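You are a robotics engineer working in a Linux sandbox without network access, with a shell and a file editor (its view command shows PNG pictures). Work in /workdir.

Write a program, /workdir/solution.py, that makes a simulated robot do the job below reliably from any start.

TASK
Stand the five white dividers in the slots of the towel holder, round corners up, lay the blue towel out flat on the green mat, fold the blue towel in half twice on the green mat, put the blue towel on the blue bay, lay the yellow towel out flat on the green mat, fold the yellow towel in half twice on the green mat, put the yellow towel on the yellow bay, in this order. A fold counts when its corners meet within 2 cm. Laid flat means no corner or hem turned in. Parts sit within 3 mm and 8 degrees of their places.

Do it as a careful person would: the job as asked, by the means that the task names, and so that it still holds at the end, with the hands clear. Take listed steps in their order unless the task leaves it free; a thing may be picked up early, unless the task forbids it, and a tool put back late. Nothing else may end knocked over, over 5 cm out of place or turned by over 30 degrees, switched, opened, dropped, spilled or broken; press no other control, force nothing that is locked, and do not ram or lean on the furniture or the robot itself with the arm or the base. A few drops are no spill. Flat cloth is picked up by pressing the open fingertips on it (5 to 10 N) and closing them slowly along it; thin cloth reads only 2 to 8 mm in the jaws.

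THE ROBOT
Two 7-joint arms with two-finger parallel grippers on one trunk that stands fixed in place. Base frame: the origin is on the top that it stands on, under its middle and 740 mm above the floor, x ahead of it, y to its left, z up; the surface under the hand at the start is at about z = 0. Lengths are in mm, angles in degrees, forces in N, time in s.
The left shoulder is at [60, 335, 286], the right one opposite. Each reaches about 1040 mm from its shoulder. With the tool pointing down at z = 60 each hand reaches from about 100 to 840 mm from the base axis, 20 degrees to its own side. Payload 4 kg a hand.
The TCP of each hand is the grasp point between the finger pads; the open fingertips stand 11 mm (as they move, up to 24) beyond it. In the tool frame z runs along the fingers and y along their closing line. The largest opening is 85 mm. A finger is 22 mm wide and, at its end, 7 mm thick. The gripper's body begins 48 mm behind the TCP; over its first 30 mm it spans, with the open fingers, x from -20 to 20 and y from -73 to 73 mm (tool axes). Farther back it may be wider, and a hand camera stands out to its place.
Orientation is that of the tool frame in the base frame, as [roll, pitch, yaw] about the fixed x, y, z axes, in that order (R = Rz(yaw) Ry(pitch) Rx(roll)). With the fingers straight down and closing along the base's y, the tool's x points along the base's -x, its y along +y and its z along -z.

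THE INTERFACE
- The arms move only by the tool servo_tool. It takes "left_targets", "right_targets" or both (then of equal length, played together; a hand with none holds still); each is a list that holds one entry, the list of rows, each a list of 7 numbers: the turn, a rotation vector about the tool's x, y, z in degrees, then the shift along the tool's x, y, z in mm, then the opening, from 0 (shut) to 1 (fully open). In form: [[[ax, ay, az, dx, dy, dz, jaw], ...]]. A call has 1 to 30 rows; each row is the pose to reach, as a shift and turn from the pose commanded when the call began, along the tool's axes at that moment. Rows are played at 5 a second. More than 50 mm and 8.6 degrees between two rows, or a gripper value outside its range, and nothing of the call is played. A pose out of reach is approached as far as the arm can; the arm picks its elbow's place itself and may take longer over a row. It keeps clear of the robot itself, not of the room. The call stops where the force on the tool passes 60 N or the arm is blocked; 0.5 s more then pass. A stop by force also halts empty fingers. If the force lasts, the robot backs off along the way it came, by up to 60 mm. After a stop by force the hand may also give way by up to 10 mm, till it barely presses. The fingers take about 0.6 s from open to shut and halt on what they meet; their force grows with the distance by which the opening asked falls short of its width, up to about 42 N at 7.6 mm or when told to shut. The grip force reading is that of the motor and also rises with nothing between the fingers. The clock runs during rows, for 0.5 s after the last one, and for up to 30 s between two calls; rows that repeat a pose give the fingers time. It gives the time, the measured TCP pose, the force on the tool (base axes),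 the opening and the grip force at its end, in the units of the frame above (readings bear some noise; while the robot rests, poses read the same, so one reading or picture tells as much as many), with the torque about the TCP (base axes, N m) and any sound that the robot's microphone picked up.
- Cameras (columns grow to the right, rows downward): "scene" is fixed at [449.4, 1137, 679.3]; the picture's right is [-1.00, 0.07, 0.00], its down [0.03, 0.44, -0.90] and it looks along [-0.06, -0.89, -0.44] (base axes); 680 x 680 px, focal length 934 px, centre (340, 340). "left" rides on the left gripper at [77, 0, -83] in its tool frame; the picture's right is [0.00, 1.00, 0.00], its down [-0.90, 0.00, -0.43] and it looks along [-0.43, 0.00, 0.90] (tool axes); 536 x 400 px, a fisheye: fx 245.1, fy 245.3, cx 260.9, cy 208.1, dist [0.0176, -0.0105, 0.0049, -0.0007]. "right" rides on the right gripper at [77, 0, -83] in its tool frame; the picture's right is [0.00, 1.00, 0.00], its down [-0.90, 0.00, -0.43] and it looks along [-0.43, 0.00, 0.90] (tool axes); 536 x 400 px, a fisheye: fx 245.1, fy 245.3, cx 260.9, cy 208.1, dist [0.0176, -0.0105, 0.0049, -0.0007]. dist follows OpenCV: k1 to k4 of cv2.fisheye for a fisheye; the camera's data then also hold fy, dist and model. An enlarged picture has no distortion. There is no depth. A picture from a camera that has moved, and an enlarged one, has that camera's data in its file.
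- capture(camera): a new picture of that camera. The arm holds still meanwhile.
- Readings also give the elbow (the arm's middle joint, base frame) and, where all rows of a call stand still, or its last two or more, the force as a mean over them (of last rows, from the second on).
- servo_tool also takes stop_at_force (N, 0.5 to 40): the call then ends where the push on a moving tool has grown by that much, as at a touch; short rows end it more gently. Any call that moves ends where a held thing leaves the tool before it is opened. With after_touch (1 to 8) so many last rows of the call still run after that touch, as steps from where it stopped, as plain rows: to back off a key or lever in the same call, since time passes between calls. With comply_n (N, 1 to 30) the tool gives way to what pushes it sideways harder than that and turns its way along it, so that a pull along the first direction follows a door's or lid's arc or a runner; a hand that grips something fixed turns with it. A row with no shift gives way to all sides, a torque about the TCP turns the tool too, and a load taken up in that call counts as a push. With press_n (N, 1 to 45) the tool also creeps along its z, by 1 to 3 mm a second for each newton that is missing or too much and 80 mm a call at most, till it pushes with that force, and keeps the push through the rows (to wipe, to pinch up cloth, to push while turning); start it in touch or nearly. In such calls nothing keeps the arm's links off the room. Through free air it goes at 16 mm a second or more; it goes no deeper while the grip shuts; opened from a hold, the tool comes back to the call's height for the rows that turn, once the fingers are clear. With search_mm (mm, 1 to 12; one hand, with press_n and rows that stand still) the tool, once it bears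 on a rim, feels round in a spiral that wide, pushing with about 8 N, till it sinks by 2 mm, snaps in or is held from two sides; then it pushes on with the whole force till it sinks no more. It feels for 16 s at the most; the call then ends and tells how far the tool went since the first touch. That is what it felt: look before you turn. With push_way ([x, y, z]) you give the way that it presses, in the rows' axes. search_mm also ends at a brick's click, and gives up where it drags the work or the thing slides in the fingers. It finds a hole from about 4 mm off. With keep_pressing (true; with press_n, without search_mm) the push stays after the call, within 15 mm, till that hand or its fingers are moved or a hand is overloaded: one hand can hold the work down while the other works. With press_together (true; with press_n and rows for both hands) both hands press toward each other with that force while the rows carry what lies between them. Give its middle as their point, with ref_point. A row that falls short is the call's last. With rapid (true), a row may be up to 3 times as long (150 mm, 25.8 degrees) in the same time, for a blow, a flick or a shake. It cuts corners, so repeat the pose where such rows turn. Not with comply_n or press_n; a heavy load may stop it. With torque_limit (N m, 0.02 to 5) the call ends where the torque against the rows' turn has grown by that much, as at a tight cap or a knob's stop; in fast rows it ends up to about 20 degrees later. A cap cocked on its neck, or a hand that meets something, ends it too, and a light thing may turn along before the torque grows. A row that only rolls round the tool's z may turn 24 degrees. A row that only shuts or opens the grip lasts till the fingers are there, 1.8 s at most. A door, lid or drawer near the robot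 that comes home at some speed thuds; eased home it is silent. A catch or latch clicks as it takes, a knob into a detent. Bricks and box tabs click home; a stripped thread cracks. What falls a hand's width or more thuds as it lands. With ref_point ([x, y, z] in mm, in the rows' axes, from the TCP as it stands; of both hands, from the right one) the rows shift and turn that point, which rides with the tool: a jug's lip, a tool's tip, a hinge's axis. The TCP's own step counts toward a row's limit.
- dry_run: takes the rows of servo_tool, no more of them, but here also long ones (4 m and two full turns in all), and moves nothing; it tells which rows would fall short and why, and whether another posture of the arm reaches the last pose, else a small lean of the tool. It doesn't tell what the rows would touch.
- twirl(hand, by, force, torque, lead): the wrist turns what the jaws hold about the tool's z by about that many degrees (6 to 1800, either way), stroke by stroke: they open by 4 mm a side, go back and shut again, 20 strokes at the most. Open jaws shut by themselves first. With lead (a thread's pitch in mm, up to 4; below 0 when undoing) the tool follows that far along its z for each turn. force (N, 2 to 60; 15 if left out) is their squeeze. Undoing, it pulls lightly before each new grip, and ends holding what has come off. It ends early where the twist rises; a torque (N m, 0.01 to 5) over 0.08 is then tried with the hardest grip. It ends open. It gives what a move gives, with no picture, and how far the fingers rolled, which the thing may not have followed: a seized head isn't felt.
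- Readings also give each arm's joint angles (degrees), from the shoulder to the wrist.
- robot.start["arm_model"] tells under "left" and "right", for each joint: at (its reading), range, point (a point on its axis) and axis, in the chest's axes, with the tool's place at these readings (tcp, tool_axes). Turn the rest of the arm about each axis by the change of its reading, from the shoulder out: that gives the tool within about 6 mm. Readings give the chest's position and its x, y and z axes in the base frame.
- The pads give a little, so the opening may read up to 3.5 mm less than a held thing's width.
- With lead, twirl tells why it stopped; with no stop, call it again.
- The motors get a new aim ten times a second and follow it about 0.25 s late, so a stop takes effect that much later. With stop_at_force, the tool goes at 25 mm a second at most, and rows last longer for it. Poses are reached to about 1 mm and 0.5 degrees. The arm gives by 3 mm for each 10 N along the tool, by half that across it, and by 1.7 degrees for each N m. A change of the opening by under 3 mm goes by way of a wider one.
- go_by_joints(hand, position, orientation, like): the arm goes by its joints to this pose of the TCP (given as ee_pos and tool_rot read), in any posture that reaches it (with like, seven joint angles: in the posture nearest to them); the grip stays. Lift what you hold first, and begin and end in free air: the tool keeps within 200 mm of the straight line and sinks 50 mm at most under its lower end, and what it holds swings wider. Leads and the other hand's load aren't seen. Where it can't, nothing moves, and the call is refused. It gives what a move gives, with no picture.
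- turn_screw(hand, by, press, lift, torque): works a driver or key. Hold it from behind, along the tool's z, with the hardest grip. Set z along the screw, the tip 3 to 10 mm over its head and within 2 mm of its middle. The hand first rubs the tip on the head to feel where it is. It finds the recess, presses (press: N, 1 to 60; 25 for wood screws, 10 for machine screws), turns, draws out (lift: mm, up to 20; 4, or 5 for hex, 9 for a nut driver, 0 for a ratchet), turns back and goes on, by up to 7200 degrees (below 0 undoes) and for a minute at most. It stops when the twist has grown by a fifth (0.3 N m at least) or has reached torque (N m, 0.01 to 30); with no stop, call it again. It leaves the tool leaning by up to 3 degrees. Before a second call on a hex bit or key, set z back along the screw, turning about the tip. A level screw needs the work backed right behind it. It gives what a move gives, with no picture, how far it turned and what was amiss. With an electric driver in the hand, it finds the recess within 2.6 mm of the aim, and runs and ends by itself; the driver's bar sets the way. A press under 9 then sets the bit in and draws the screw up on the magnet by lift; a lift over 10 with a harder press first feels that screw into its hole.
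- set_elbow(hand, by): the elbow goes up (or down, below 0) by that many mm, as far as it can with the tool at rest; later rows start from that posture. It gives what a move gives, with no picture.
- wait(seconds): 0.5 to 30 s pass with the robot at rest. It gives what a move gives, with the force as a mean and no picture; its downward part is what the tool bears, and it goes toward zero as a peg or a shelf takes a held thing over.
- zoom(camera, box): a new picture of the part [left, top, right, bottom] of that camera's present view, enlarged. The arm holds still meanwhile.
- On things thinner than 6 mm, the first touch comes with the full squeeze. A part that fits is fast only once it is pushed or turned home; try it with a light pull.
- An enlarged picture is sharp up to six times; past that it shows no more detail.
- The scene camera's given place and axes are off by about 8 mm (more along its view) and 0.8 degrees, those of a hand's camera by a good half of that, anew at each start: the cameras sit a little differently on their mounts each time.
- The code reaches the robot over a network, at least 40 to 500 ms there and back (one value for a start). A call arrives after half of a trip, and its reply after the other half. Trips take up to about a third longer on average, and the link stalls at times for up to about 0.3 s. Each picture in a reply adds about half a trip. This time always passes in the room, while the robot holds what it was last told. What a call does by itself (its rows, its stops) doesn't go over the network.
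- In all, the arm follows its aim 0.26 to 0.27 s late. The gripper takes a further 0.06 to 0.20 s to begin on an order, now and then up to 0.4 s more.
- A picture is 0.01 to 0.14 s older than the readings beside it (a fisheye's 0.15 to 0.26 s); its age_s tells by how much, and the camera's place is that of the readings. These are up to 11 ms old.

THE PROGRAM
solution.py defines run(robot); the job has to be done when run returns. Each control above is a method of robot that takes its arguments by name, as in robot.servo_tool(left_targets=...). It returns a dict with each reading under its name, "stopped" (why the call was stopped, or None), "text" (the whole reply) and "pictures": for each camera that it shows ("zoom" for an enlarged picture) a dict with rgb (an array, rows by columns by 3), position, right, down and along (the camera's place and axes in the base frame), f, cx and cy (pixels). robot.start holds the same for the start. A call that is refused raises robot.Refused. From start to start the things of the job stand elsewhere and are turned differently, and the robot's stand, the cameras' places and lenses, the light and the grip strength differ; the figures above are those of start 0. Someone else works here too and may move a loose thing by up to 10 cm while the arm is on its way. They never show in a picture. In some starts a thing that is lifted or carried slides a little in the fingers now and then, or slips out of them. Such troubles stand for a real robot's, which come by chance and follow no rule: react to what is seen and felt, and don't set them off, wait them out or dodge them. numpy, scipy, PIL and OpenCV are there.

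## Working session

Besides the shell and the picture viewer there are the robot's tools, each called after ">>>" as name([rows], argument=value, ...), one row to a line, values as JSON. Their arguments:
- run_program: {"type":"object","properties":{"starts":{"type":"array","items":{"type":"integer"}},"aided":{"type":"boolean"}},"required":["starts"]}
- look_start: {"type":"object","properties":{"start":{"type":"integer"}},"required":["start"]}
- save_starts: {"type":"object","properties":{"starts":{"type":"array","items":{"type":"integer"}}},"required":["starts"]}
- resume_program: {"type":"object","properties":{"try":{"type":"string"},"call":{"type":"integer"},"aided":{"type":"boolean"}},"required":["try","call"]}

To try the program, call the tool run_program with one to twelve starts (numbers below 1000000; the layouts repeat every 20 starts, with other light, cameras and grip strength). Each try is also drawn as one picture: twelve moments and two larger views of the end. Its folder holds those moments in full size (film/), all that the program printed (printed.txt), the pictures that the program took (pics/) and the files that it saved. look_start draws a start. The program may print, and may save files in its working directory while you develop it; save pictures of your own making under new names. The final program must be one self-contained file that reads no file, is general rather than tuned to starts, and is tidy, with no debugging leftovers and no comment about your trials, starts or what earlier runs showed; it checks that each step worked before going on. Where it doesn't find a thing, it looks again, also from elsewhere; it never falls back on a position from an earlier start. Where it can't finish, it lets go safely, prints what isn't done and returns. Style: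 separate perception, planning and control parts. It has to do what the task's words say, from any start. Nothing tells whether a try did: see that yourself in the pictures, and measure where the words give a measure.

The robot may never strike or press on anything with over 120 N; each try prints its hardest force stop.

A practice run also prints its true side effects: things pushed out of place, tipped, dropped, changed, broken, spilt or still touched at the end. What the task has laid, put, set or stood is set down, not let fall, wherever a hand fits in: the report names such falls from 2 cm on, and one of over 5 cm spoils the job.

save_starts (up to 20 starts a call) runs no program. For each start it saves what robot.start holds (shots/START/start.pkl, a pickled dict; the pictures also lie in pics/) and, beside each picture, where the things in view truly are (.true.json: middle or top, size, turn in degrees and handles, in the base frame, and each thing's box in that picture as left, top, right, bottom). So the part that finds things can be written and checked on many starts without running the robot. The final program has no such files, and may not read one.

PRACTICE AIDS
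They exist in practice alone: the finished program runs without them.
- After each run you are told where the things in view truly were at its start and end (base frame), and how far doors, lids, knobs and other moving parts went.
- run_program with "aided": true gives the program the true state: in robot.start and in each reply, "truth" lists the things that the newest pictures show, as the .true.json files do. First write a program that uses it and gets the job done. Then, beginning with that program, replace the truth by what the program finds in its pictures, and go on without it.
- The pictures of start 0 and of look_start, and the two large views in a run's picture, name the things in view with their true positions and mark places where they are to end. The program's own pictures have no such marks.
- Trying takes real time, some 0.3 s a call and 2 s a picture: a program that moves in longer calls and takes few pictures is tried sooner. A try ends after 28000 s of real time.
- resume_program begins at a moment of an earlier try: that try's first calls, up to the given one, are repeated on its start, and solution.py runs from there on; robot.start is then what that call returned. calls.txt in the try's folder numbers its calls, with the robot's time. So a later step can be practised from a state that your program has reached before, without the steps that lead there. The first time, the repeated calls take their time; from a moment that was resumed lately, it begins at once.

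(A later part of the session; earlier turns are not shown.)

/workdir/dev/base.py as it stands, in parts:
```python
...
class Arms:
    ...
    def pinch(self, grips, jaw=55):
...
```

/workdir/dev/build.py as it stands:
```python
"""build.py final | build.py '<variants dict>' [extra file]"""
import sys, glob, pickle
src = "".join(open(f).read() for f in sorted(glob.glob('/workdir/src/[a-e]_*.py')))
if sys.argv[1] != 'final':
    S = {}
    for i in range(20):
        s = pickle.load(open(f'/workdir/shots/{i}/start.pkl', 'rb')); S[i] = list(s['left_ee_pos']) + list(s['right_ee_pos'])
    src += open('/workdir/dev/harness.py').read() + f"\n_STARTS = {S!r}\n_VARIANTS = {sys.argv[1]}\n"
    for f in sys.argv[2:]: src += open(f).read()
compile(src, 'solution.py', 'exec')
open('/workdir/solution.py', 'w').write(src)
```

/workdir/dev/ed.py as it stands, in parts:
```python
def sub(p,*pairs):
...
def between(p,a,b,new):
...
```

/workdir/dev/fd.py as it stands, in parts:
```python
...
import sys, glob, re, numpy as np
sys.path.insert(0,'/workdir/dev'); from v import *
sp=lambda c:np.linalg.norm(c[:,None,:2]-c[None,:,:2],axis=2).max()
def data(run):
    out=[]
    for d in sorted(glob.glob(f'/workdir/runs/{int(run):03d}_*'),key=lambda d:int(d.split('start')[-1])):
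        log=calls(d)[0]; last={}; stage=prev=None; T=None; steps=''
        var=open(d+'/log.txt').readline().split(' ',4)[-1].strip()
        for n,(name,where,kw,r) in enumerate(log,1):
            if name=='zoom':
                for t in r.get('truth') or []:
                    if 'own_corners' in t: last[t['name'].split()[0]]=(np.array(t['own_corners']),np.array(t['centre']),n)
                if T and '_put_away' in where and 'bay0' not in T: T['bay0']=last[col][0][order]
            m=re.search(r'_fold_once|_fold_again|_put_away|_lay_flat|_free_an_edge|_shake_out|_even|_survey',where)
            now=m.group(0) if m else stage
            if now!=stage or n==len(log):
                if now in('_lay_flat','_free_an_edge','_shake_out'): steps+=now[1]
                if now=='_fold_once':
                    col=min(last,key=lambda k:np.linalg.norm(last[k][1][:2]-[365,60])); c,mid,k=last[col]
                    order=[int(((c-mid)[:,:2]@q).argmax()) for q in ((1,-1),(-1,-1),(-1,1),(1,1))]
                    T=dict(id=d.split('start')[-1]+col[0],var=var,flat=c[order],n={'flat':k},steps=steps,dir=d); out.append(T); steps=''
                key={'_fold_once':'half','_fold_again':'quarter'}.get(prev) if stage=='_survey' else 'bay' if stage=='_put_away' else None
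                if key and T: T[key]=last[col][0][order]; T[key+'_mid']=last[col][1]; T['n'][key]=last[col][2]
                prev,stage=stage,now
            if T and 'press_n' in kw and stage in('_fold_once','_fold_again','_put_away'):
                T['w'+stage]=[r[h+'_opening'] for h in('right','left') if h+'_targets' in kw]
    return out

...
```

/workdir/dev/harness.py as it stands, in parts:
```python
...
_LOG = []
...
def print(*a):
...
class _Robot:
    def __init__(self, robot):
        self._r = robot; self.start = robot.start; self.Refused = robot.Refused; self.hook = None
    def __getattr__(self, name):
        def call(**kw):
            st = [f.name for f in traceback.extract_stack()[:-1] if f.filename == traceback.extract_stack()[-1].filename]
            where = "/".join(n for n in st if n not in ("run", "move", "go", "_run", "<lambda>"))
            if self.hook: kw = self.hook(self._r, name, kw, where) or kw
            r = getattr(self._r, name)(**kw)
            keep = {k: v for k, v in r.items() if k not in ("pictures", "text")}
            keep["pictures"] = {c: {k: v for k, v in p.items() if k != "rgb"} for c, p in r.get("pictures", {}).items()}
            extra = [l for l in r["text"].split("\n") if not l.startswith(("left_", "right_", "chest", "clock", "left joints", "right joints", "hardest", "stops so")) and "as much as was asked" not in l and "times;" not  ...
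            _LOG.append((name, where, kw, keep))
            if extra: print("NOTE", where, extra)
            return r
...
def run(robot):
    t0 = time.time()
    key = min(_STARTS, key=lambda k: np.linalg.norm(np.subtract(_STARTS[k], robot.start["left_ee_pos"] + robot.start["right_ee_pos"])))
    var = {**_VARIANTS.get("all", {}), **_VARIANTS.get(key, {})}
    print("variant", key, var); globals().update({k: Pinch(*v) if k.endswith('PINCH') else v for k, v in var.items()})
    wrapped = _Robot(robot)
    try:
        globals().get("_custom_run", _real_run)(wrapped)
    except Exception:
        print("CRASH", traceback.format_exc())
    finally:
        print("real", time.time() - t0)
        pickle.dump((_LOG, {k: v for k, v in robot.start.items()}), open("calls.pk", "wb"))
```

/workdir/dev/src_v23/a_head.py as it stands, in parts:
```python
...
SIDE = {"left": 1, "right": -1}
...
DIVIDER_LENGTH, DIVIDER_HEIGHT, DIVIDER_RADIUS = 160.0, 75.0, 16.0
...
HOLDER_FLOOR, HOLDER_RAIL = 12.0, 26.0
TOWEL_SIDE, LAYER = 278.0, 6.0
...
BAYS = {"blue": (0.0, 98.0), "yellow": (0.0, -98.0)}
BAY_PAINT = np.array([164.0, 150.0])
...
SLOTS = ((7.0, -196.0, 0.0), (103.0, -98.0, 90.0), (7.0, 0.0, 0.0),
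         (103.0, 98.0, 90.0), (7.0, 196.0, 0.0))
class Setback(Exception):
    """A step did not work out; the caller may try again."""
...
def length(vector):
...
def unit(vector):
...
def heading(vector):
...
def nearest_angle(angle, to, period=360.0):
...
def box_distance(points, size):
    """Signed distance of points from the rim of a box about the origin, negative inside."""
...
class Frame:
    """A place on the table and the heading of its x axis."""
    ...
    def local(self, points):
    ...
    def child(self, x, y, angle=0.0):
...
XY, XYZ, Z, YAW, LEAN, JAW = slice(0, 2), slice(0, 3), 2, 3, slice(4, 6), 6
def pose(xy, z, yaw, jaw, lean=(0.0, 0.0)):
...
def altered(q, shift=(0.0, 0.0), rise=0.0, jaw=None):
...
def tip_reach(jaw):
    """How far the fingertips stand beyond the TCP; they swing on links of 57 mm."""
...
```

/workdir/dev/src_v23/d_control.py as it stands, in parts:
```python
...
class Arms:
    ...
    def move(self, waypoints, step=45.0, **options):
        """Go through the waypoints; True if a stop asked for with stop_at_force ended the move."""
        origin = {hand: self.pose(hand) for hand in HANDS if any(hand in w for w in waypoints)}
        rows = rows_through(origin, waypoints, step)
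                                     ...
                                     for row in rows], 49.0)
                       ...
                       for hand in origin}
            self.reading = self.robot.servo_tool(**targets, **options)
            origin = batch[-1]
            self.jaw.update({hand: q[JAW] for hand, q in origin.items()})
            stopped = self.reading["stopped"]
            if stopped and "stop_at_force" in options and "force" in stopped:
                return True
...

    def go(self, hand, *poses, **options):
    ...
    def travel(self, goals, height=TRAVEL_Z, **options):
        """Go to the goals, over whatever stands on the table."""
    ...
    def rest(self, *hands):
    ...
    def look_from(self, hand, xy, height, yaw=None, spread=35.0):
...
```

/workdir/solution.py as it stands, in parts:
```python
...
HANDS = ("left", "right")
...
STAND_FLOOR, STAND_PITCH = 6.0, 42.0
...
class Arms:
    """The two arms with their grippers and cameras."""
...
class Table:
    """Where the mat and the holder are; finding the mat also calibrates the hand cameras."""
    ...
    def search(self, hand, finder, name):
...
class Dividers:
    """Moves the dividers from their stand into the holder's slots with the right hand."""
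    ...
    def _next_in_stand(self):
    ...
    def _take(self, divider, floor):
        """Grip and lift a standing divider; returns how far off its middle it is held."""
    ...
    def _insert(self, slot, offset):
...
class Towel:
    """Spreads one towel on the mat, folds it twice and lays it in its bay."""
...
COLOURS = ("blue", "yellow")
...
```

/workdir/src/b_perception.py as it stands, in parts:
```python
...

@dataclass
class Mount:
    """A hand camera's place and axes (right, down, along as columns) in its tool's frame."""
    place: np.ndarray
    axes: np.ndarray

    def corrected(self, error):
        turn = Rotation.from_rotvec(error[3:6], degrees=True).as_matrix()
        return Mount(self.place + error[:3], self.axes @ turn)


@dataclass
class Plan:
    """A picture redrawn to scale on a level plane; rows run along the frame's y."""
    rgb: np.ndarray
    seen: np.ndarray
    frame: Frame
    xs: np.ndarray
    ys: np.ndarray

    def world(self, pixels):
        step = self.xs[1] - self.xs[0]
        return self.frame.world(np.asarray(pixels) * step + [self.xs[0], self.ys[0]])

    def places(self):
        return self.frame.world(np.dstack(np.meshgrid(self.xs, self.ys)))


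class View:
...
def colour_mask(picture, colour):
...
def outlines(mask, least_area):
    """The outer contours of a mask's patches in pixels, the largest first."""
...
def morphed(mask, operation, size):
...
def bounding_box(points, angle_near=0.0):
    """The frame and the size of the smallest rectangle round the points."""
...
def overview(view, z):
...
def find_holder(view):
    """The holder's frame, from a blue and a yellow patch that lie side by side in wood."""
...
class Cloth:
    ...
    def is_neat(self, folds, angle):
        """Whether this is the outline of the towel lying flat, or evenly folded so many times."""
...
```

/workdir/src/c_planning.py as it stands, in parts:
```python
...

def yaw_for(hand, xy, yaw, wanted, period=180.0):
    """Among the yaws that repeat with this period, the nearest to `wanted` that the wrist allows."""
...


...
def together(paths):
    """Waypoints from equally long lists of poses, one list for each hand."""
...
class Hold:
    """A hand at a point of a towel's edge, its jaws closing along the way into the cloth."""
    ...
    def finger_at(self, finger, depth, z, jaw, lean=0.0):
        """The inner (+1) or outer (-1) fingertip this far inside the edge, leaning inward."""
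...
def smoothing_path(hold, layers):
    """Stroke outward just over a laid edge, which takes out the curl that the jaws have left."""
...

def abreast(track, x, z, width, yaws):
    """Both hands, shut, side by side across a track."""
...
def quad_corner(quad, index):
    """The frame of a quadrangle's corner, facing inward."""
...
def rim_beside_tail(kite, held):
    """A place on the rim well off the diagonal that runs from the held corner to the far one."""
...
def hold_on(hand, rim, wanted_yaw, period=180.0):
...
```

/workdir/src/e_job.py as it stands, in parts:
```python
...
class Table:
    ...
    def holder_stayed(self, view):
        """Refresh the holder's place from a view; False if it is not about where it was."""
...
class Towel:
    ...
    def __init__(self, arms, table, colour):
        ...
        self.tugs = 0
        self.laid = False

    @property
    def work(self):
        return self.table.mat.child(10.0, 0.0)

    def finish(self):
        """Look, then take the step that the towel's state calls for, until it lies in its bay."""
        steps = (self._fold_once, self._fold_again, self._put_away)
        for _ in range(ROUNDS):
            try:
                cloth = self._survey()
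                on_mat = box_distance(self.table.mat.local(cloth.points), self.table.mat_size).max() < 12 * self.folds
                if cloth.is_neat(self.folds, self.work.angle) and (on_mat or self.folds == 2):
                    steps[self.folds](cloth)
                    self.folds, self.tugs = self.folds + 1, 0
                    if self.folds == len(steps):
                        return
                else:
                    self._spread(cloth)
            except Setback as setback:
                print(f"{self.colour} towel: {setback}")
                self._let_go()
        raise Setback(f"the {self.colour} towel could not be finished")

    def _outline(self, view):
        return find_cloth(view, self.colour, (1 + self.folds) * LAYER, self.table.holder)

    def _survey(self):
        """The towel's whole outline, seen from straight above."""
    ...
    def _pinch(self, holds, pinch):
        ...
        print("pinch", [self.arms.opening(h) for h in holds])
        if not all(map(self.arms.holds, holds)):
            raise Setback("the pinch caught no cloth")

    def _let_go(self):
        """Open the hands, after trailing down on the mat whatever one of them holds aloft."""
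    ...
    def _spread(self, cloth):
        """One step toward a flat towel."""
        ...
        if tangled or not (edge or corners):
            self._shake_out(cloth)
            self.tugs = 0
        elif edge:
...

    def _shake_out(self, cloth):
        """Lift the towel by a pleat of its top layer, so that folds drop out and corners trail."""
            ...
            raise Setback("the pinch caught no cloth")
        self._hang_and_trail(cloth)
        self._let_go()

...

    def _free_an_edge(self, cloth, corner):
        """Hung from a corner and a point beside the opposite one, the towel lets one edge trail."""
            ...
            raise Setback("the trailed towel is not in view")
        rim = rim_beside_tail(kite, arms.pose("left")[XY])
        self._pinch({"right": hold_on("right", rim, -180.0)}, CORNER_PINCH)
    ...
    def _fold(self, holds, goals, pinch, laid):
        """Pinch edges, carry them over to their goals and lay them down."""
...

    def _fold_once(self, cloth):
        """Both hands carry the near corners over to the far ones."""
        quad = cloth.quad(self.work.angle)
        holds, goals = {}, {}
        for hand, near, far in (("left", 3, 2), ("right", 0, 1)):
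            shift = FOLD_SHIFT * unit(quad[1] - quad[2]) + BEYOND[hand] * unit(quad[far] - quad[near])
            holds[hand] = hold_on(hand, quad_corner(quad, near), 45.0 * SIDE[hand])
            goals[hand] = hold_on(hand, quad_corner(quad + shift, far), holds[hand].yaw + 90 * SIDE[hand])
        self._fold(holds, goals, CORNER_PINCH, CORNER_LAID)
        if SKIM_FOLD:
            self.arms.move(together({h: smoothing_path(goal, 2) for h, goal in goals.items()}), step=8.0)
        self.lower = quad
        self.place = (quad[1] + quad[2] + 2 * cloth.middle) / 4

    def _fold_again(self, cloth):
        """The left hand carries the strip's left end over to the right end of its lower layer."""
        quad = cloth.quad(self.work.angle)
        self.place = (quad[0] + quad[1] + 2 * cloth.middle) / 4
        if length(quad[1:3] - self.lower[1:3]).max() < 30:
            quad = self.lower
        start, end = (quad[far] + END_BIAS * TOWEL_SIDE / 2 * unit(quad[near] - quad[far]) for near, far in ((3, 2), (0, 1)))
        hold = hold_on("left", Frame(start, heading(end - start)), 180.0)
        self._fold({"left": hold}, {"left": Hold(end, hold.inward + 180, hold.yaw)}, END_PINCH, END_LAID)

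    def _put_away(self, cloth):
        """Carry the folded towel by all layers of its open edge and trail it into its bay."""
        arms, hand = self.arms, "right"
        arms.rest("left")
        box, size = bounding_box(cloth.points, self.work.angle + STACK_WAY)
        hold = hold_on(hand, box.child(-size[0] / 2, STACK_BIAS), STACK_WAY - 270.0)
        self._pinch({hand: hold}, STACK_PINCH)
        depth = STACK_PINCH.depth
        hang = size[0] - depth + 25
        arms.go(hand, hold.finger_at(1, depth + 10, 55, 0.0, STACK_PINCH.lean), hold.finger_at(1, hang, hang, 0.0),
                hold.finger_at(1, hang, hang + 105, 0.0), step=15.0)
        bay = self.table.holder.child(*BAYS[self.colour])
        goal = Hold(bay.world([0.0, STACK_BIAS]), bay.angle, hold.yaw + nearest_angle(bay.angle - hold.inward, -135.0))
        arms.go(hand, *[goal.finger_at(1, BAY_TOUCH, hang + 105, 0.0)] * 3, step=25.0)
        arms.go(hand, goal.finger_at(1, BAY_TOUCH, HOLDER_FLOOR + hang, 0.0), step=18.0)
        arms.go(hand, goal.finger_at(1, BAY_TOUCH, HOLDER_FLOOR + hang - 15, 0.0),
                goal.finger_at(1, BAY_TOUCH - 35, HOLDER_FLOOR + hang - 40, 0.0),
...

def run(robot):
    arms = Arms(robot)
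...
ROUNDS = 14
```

```bash
cd /workdir && cp -r src dev/src_v24 && cat dev/ed.py && python3 - <<'E'
import sys; sys.path.insert(0,'dev')
from ed import *
between(C,'@dataclass\nclass Pinch:','def yaw_for','''@dataclass
class Pinch:
    """How to take up an edge: how deep, how hard to press and how far the fingers lean at most."""
    layers: int
    depth: float
    press: float
    lean: float
    least_opening: float


CORNER_PINCH = Pinch(1, 42.0, 8.0, 5.0, 1.0)
END_PINCH = Pinch(2, 38.0, 8.0, 10.0, 4.5)
STACK_PINCH = Pinch(4, 70.0, 7.0, 20.0, 12.0)
CORNER_LAID = 42.0
BEYOND = {'left': 9.0, 'right': 13.0}
LAY_LEAN, LAY_RISE = 25.0, 12.0
FOLD_SHIFT = 12.0
FOLD_WIDTH = 278.0
END_LAID = 27.0
END_BIAS = 58.0
END_AHEAD = 2.0
STACK_BIAS = -18.0
ARC = 0.38
SKIM, SKIM_FOLD = 1.5, 1
TRAIL = (*[(-180, 310)] * 5, (-120, 245), (78, 72))


''')
sub(C,'def abreast(','''def release_path(hold, depth, floor):
    """Open over a folded towel's upright edge and let it sink after the outer finger."""
    return [hold.finger_at(1, depth + inward, floor + z, 50.0)
            for inward, z in ((4, 32), (4, 32), (-30, 38), (-30, 70))]


def abreast(''')
sub(D,'''            self.reading = self.robot.servo_tool(**targets, **options)
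''','''            try:
                self.reading = self.robot.servo_tool(**targets, **options)
            except self.robot.Refused as refusal:
                raise Setback(str(refusal)) from refusal
''')
between(J,'    def finish(self):','    def _outline','''    def finish(self):
        """Look, then take the step that the towel's state calls for, until it lies in its bay."""
        steps = (self._fold_once, self._fold_again, self._put_away)
        for _ in range(ROUNDS):
            try:
                if self.carried:
                    self._fetch_back()
                cloth = self._survey()
                on_mat = box_distance(self.table.mat.local(cloth.points), self.table.mat_size).max() < 12 * self.folds
                if cloth.is_neat(self.folds, self.work.angle) and (on_mat or self.folds == 2):
                    steps[self.folds](cloth)
                    self.folds, self.tugs = self.folds + 1, 0
                    if self.folds == len(steps):
                        return
                else:
                    self._spread(cloth)
            except Setback as setback:
                print(f"{self.colour} towel: {setback}")
                self._let_go()
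        raise Setback(f"the {self.colour} towel could not be finished")

''')
sub(J,'''        self.laid = False

    @property''','''        self.laid = False
        self.carried = False

    @property''',
'''        if not all(map(self.arms.holds, holds)):
            raise Setback("the pinch caught no cloth")
''','''        if min(map(self.arms.opening, holds)) < pinch.least_opening:
            self.arms.move(together({h: release_path(hold, pinch.depth, 0.0) for h, hold in holds.items()}), step=5.0)
            raise Setback("the pinch missed a layer")
''',
'''            self._shake_out(cloth)
''','''            self._shake_out("left", cloth.middle)
''',
'''        self._hang_and_trail(cloth)
        kite''','''        self._hang_and_trail("left", cloth.middle)
        kite''',
'''        rim = rim_beside_tail(''','''        if length(kite.points - arms.pose("left")[XY]).max() < 1.15 * TOWEL_SIDE:
            self.tugs = 5
            raise Setback("it hangs doubled")
        rim = rim_beside_tail(''')
between(J,'    def _shake_out(','    def _free_an_edge','''    def _shake_out(self, hand, place):
        """Lift the towel by a pleat of its top layer, so that folds drop out and corners trail."""
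        arms = self.arms
        low = pose(place, tip_reach(50.0), 110.0 * SIDE[hand], 50.0)
        arms.travel({hand: altered(low, rise=110)}, height=130.0)
        arms.go(hand, low, step=6.0, stop_at_force=3.0)
        top = arms.pose(hand)[Z] - low[Z]
        jaws = np.r_[np.full(3, 50.0), np.linspace(50.0, 0.0, 12), 0.0]
        arms.go(hand, *[pose(place, top + tip_reach(jaw), low[YAW], jaw) for jaw in jaws], press_n=6.0)
        if not arms.holds(hand):
            raise Setback("the pinch caught no cloth")
        self._hang_and_trail(hand, place)
        self._let_go()

    def _hang_and_trail(self, hand, middle):
        """Let the towel hang from one hand, then trail it down on the mat as a kite."""
        arms, track = self.arms, self.work.child(0.0, -20.0, 22.0 if hand == "left" else -5.0)
        here, clear = arms.pose(hand), TOWEL_SIDE * np.sqrt(2) + 60
        yaw = track.angle + 90 * SIDE[hand]
        start = pose(track.world([-160, 0]), clear, yaw, 0.0)
        aloft = (here[XY], clear + 50) if self.carried else ((here[XY] + track.origin) / 2, clear + 10)
        arms.go(hand, altered(here, rise=40), pose((here[XY] + middle) / 2, 230.0, here[YAW], 0.0),
                pose(*aloft, here[YAW], 0.0), *[start] * 5, step=30.0)
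        self.place, self.carried = track.world([50, 0]), False
        arms.go(hand, pose(track.world([-130, 0]), clear - 65, yaw, 0.0),
                pose(track.world([245, 0]), 35.0, yaw, 0.0), step=25.0)

''')
between(J,'    def _fold_once(','def run(robot):','''    def _fold_once(self, cloth):
        """Both hands carry the near corners over to the far ones."""
        quad = cloth.quad(self.work.angle)
        far = Frame(quad[1:3].mean(axis=0), heading(quad[2] - quad[1]) - 90)
        holds, goals = {}, {}
        for hand, near in (("left", 3), ("right", 0)):
            side = SIDE[hand]
            holds[hand] = hold_on(hand, quad_corner(quad, near), 45.0 * side)
            goal = far.child(BEYOND[hand], side * FOLD_WIDTH / 2 - FOLD_SHIFT, -135 * side)
            goals[hand] = hold_on(hand, goal, holds[hand].yaw + 90 * side)
        self._fold(holds, goals, CORNER_PINCH, CORNER_LAID)
        if SKIM_FOLD:
            self.arms.move(together({h: smoothing_path(goal, 2) for h, goal in goals.items()}), step=8.0)
        self.lower = quad
        self.place = (far.origin + cloth.middle) / 2

    def _fold_again(self, cloth):
        """The left hand carries the strip's left end over to the right end of its lower layer."""
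        quad = cloth.quad(self.work.angle)
        self.place = (quad[0] + quad[1] + 2 * cloth.middle) / 4
        if length(quad[1:3] - self.lower[1:3]).max() < 30:
            quad = self.lower
        start = quad[2] + END_BIAS * unit(quad[3] - quad[2])
        end = quad[1] + (END_BIAS - END_AHEAD) * unit(quad[0] - quad[1])
        hold = hold_on("left", Frame(start, heading(end - start)), 180.0)
        self._fold({"left": hold}, {"left": Hold(end, hold.inward + 180, hold.yaw)}, END_PINCH, END_LAID)

    def _put_away(self, cloth):
        """Carry the folded towel by all layers of its open side and trail it into its bay."""
        arms, hand, depth = self.arms, "right", STACK_PINCH.depth
        arms.rest("left")
        self._look_at_bay()
        box, size = bounding_box(cloth.points, self.work.angle + 90)
        hold = hold_on(hand, box.child(-size[0] / 2, STACK_BIAS), -180.0)
        self._pinch({hand: hold}, STACK_PINCH)
        self.carried = True
        hang = size[0] - depth + 25
        arms.go(hand, hold.finger_at(1, depth + 10, 55, 0.0, STACK_PINCH.lean), hold.finger_at(1, hang, hang, 0.0),
                hold.finger_at(1, hang, hang + 105, 0.0), step=15.0)
        bay = self.table.holder.child(*BAYS[self.colour])
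        goal = Hold(bay.world([-74.0, STACK_BIAS]), bay.angle, hold.yaw + nearest_angle(bay.angle - hold.inward, -90.0))
        arms.go(hand, *[goal.finger_at(1, 140, hang + 105, 0.0)] * 3, step=25.0)
        arms.go(hand, goal.finger_at(1, 140, HOLDER_FLOOR + hang, 0.0), step=18.0)
        trail = ((140, hang - 15), (110, hang - 40), (depth, 30))
        arms.go(hand, *[goal.finger_at(1, inward, HOLDER_FLOOR + z, 0.0) for inward, z in trail], step=9.0)
        arms.go(hand, *release_path(goal, depth, HOLDER_FLOOR), step=5.0)
        if find_overhang(self._look_at_bay(), self.colour, self.table.holder) is not None:
            raise Setback("it does not lie within its bay")
        arms.look_from(hand, bay.world([-70, -40]), 230.0, bay.angle - 180, 24.0)

    def _look_at_bay(self):
        """A view of the towel's bay and all round it, which also refreshes the holder's place."""
        table = self.table
        for _ in range(2):
            view = self.arms.look_from("right", table.holder.world(BAYS[self.colour]), 400.0, table.holder.angle - 180)
            if table.holder_stayed(view):
                break
            with suppress(Setback):
                table.find_holder()
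        return view

    def _fetch_back(self):
        """Bring a towel that has slipped on its way, or lies badly in its bay, back to the mat."""
        self.folds = 0
        self.arms.rest("left")
        holder = self.table.holder
        bay = holder.world(BAYS[self.colour])
        for lookout in ((self.place + bay) / 2, self.work.origin):
            place = find_overhang(self.arms.look_from("right", lookout, 450.0, -180.0), self.colour, holder)
            if place is not None:
                break
        self._shake_out("right", bay if place is None else place)


''')
open(B,'a').write('''def find_overhang(view, colour, holder):
    """Where to take hold of a towel that shows outside its bay, clear of the dividers; or None."""
    plan = overview(view, HOLDER_FLOOR + 2 * LAYER)
    places = holder.local(plan.places())
    cloth = morphed(colour_mask(plan, colour), cv2.MORPH_OPEN, 5)
    outside = cloth & (box_distance(places - BAYS[colour], BAY_PAINT) > 18)
    if not outlines(outside, 60):
        return None
    for x, y, angle in SLOTS:
        cloth &= box_distance(Frame(np.array([x, y]), angle).local(places), (DIVIDER_LENGTH, 0)) > 20
    room = np.minimum(ndimage.distance_transform_edt(cloth), 20) - ndimage.distance_transform_edt(~outside) / 10
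    return plan.world(np.unravel_index(room.argmax(), room.shape)[::-1])


''')
E
tail -25 src/b_perception.py | head -14; python3 dev/v.py calls 45 19 44 62 | cut -c1-150
```

```text
def sub(p,*pairs):
    s=open(p).read()
    for a,b in zip(pairs[::2],pairs[1::2]):
        assert s.count(a)==1,(p,a,s.count(a)); s=s.replace(a,b)
    open(p,'w').write(s)
def between(p,a,b,new):
    s=open(p).read(); i=s.index(a); j=s.index(b,i) if b else len(s); open(p,'w').write(s[:i]+new+s[j:])
A,B,C,D,J=['/workdir/src/'+n+'.py' for n in ('a_head','b_perception','c_planning','d_control','e_job')]
def find_cloth(view, colour, z, holder=None):
    """The largest patch of a towel's colour in a view, leaving out the holder if one is given."""
    reach = min(400.0, view.eye[2])
    plan = view.plan(Frame(view.eye[:2]), (reach, reach), z)
    mask = colour_mask(plan, colour)
    if holder:
        mask &= off_board(plan.places(), holder) > 0
    found = outlines(morphed(mask, cv2.MORPH_OPEN, 3), 2500)
    return Cloth(plan, found[0]) if found else None


def find_overhang(view, colour, holder):
    """Where to take hold of a towel that shows outside its bay, clear of the dividers; or None."""
    plan = overview(view, HOLDER_FLOOR + 2 * LAYER)
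44 zoom __init__/look {'camera': 'right'}
45 servo __init__/rest/travel  r 19 [ 462.4 -385.3  269.2] F [-0.6 -0.5  0.2] o 85.1
46 go_by find_holder/search/look_from/travel/_untwist {'hand': 'right', 'position': [462.4, -385.3, 269.2], 'orientation': [-179.69999999999996, 0.200
47 servo __init__/find_holder/search/look_from/travel  r 9 [ 382.7 -294.6  347.6] F [-0.3 -0.8  0.3] o 85.1
48 wait __init__/find_holder/search/look_from/look 
49 zoom __init__/find_holder/search/look_from/look {'camera': 'right'}
50 servo fill/_next_in_stand/search/look_from/travel  r 3 [ 384.6 -293.   349.1] F [ 0.3  0.6 -0.4] o 85.1
51 wait fill/_next_in_stand/search/look_from/look 
52 zoom fill/_next_in_stand/search/look_from/look {'camera': 'right'}
53 servo ill/_next_in_stand/_sight/_look_along/travel  r 9 [ 548.1 -417.3  150.1] F [-0.3 -0.1 -0.7] o 26.1
54 wait fill/_next_in_stand/_sight/_look_along/look 
55 zoom fill/_next_in_stand/_sight/_look_along/look {'camera': 'right'}
56 servo fill/_take  r 2 [ 546.4 -416.5  122.3] F [ 0.1 -0.3 -0.7] o 26.1
57 servo fill/_take {'stop_at_force': 5.0} r 9 [ 545.7 -415.4   78.2] F [0.3 0.6 0.6] o 26.1
58 servo fill/_take/settle  r 2 [ 546.5 -416.2   78.9] F [-0.1 -0.4 -0.3] o 26.1
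59 servo fill/_take/settle  r 2 [ 545.6 -417.    77.7] F [ 0.4 -0.5 -0.3] o 26.1
60 servo fill/_take  r 5 [ 546.3 -416.    77.8] F [-0.2  0.   0.6] o 6.2
61 servo fill/_take  r 6 [ 546.3 -414.2  190.3] F [ 0.7 -0.5 -1.1] o 6.2
62 servo fill/_insert/travel  r 10 [ 310.8 -531.4  190.3] F [ 0.5  0.6 -0.8] o 6.2
```

```bash
cd /workdir && python3 - <<'E'
import sys; sys.path.insert(0,'dev')
from ed import *
between(J,'    def _look_at_bay(','    def _fetch_back','''    def _look_at_bay(self):
        holder = self.table.holder
        return self.arms.look_from("right", holder.world(BAYS[self.colour]), 380.0, holder.angle - 180)

''')
sub(J,'''        self._look_at_bay()
        box''','''        if not self.table.holder_stayed(self._look_at_bay()):
            with suppress(Setback):
                self.table.find_holder()
        box''')
E
cat > dev/hook.py <<'E'
def _dropper(robot, plans):
    """plans: list of (regex on where, n-th match, share of the rows)"""
    import re
    counts = [0] * len(plans)
    def hook(real, name, kw, where):
        if name != "servo_tool" or "press_n" in kw: return
        hands = [h for h in HANDS if f"{h}_targets" in kw]
        for k, (pat, nth, share) in enumerate(plans):
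            rows = kw[f"{hands[-1]}_targets"][0]
            if re.search(pat, where) and all(r[6] == 0 for r in rows) and np.abs(rows[-1][:6]).max() > 8:
                counts[k] += 1
                if counts[k] == nth:
                    i = int(share * (len(rows) - 1)); new = {}
                    for h in hands:
                        rr = kw[f"{h}_targets"][0]; at = lambda j: rr[min(j, len(rr) - 1)][:6]
                        jaw = (_LOG[-1][3].get(f"{h}_opening", 6) + (8 if "put_away" not in where else 25)) / 85 * (h == hands[-1])
                        new[f"{h}_targets"] = [(rr[:i] + [at(i + min(j, 2)) + [jaw] for j in range(6)] + [at(i + 2) + [0.0]] * 3)[:30]]
                    robot.hook = None; robot.servo_tool(**new); robot.hook = hook
                    print("DROPPED", where, share)
                    robot.fake = "what was held has left the tool"
                    return {f"{h}_targets": [[[0.0] * 7]] for h in hands}
    robot.hook = hook
E
python3 - <<'E'
import sys; sys.path.insert(0,'/workdir/dev')
from ed import *
sub('/workdir/dev/harness.py','self.hook = None','self.hook = self.fake = None','''            keep = {k''','''            if self.fake: r, self.fake = {**r, "stopped": self.fake}, None
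            keep = {k''','''    try:
        globals().get''','''    if var.get("DROPS"): _dropper(wrapped, var["DROPS"])
    try:
        globals().get''')
E
cat > dev/x_drop.py <<'E'
def _custom_run(robot):
    arms = Arms(robot); table = Table(arms); dividers = Dividers(arms, table)
    left = len(DROPS); slots = list(SLOTS)
    for _ in range(6):
        try:
            dividers._insert(slots[0], dividers._take(dividers._next_in_stand(), STAND_FLOOR)); slots.pop(0)
        except Setback as e:
            print("setback", e)
            if "has left" not in str(e): break
            def _overview():
                for xy in ((440, -335), (320, -220), (320, -450), (560, -450), (560, -220)):
                    arms.look_from("right", np.array(xy, float), 450.0, -180.0, 38.0)
            _overview(); left -= 1
            if not left: break
    for colour in COLOURS:
        Towel(arms, table, colour).finish()
    arms.rest(*HANDS)
E
python3 - <<'E'
import subprocess
T,V,I='_take$','_insert/travel','_insert$'
drops=[[(I,1,0),(T,3,1)],[(I,2,0),(V,4,.3)],[(I,3,0),(T,5,.5)],[(V,1,.5),(I,4,0)],[(I,5,0)],[(V,2,.15),(V,4,.6)],[(V,1,.7),(T,2,.7)],[(V,3,.55),(I,5,0)],[(I,4,0),(V,5,.2)],[(V,4,.4),(V,5,.7)],[(I,1,0),(T,2,1)],[(V,2,.45),(T,5,1)]]
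var={'all':{'ROUNDS':10}}
for i,d in enumerate(drops): var[i]={'DROPS':d,**({'STACK_PINCH':(4,70,7,28,12),'SKIM_FOLD':0} if i%2 else {})}
subprocess.run(['python3','/workdir/dev/build.py',repr(var),'/workdir/dev/hook.py','/workdir/dev/x_drop.py'])
E
sed -i "s/var=open(d+'\/log.txt').readline().split(' ',4)\[-1\].strip()/var=str({k:v for k,v in eval(open(d+'\/log.txt').readline().split(' ',4)[-1]).items() if k not in('DROPS','ROUNDS')})/" dev/fd.py; python3 -m pyflakes solution.py 2>&1 | head
```

```text
python3.13: No module named pyflakes
```

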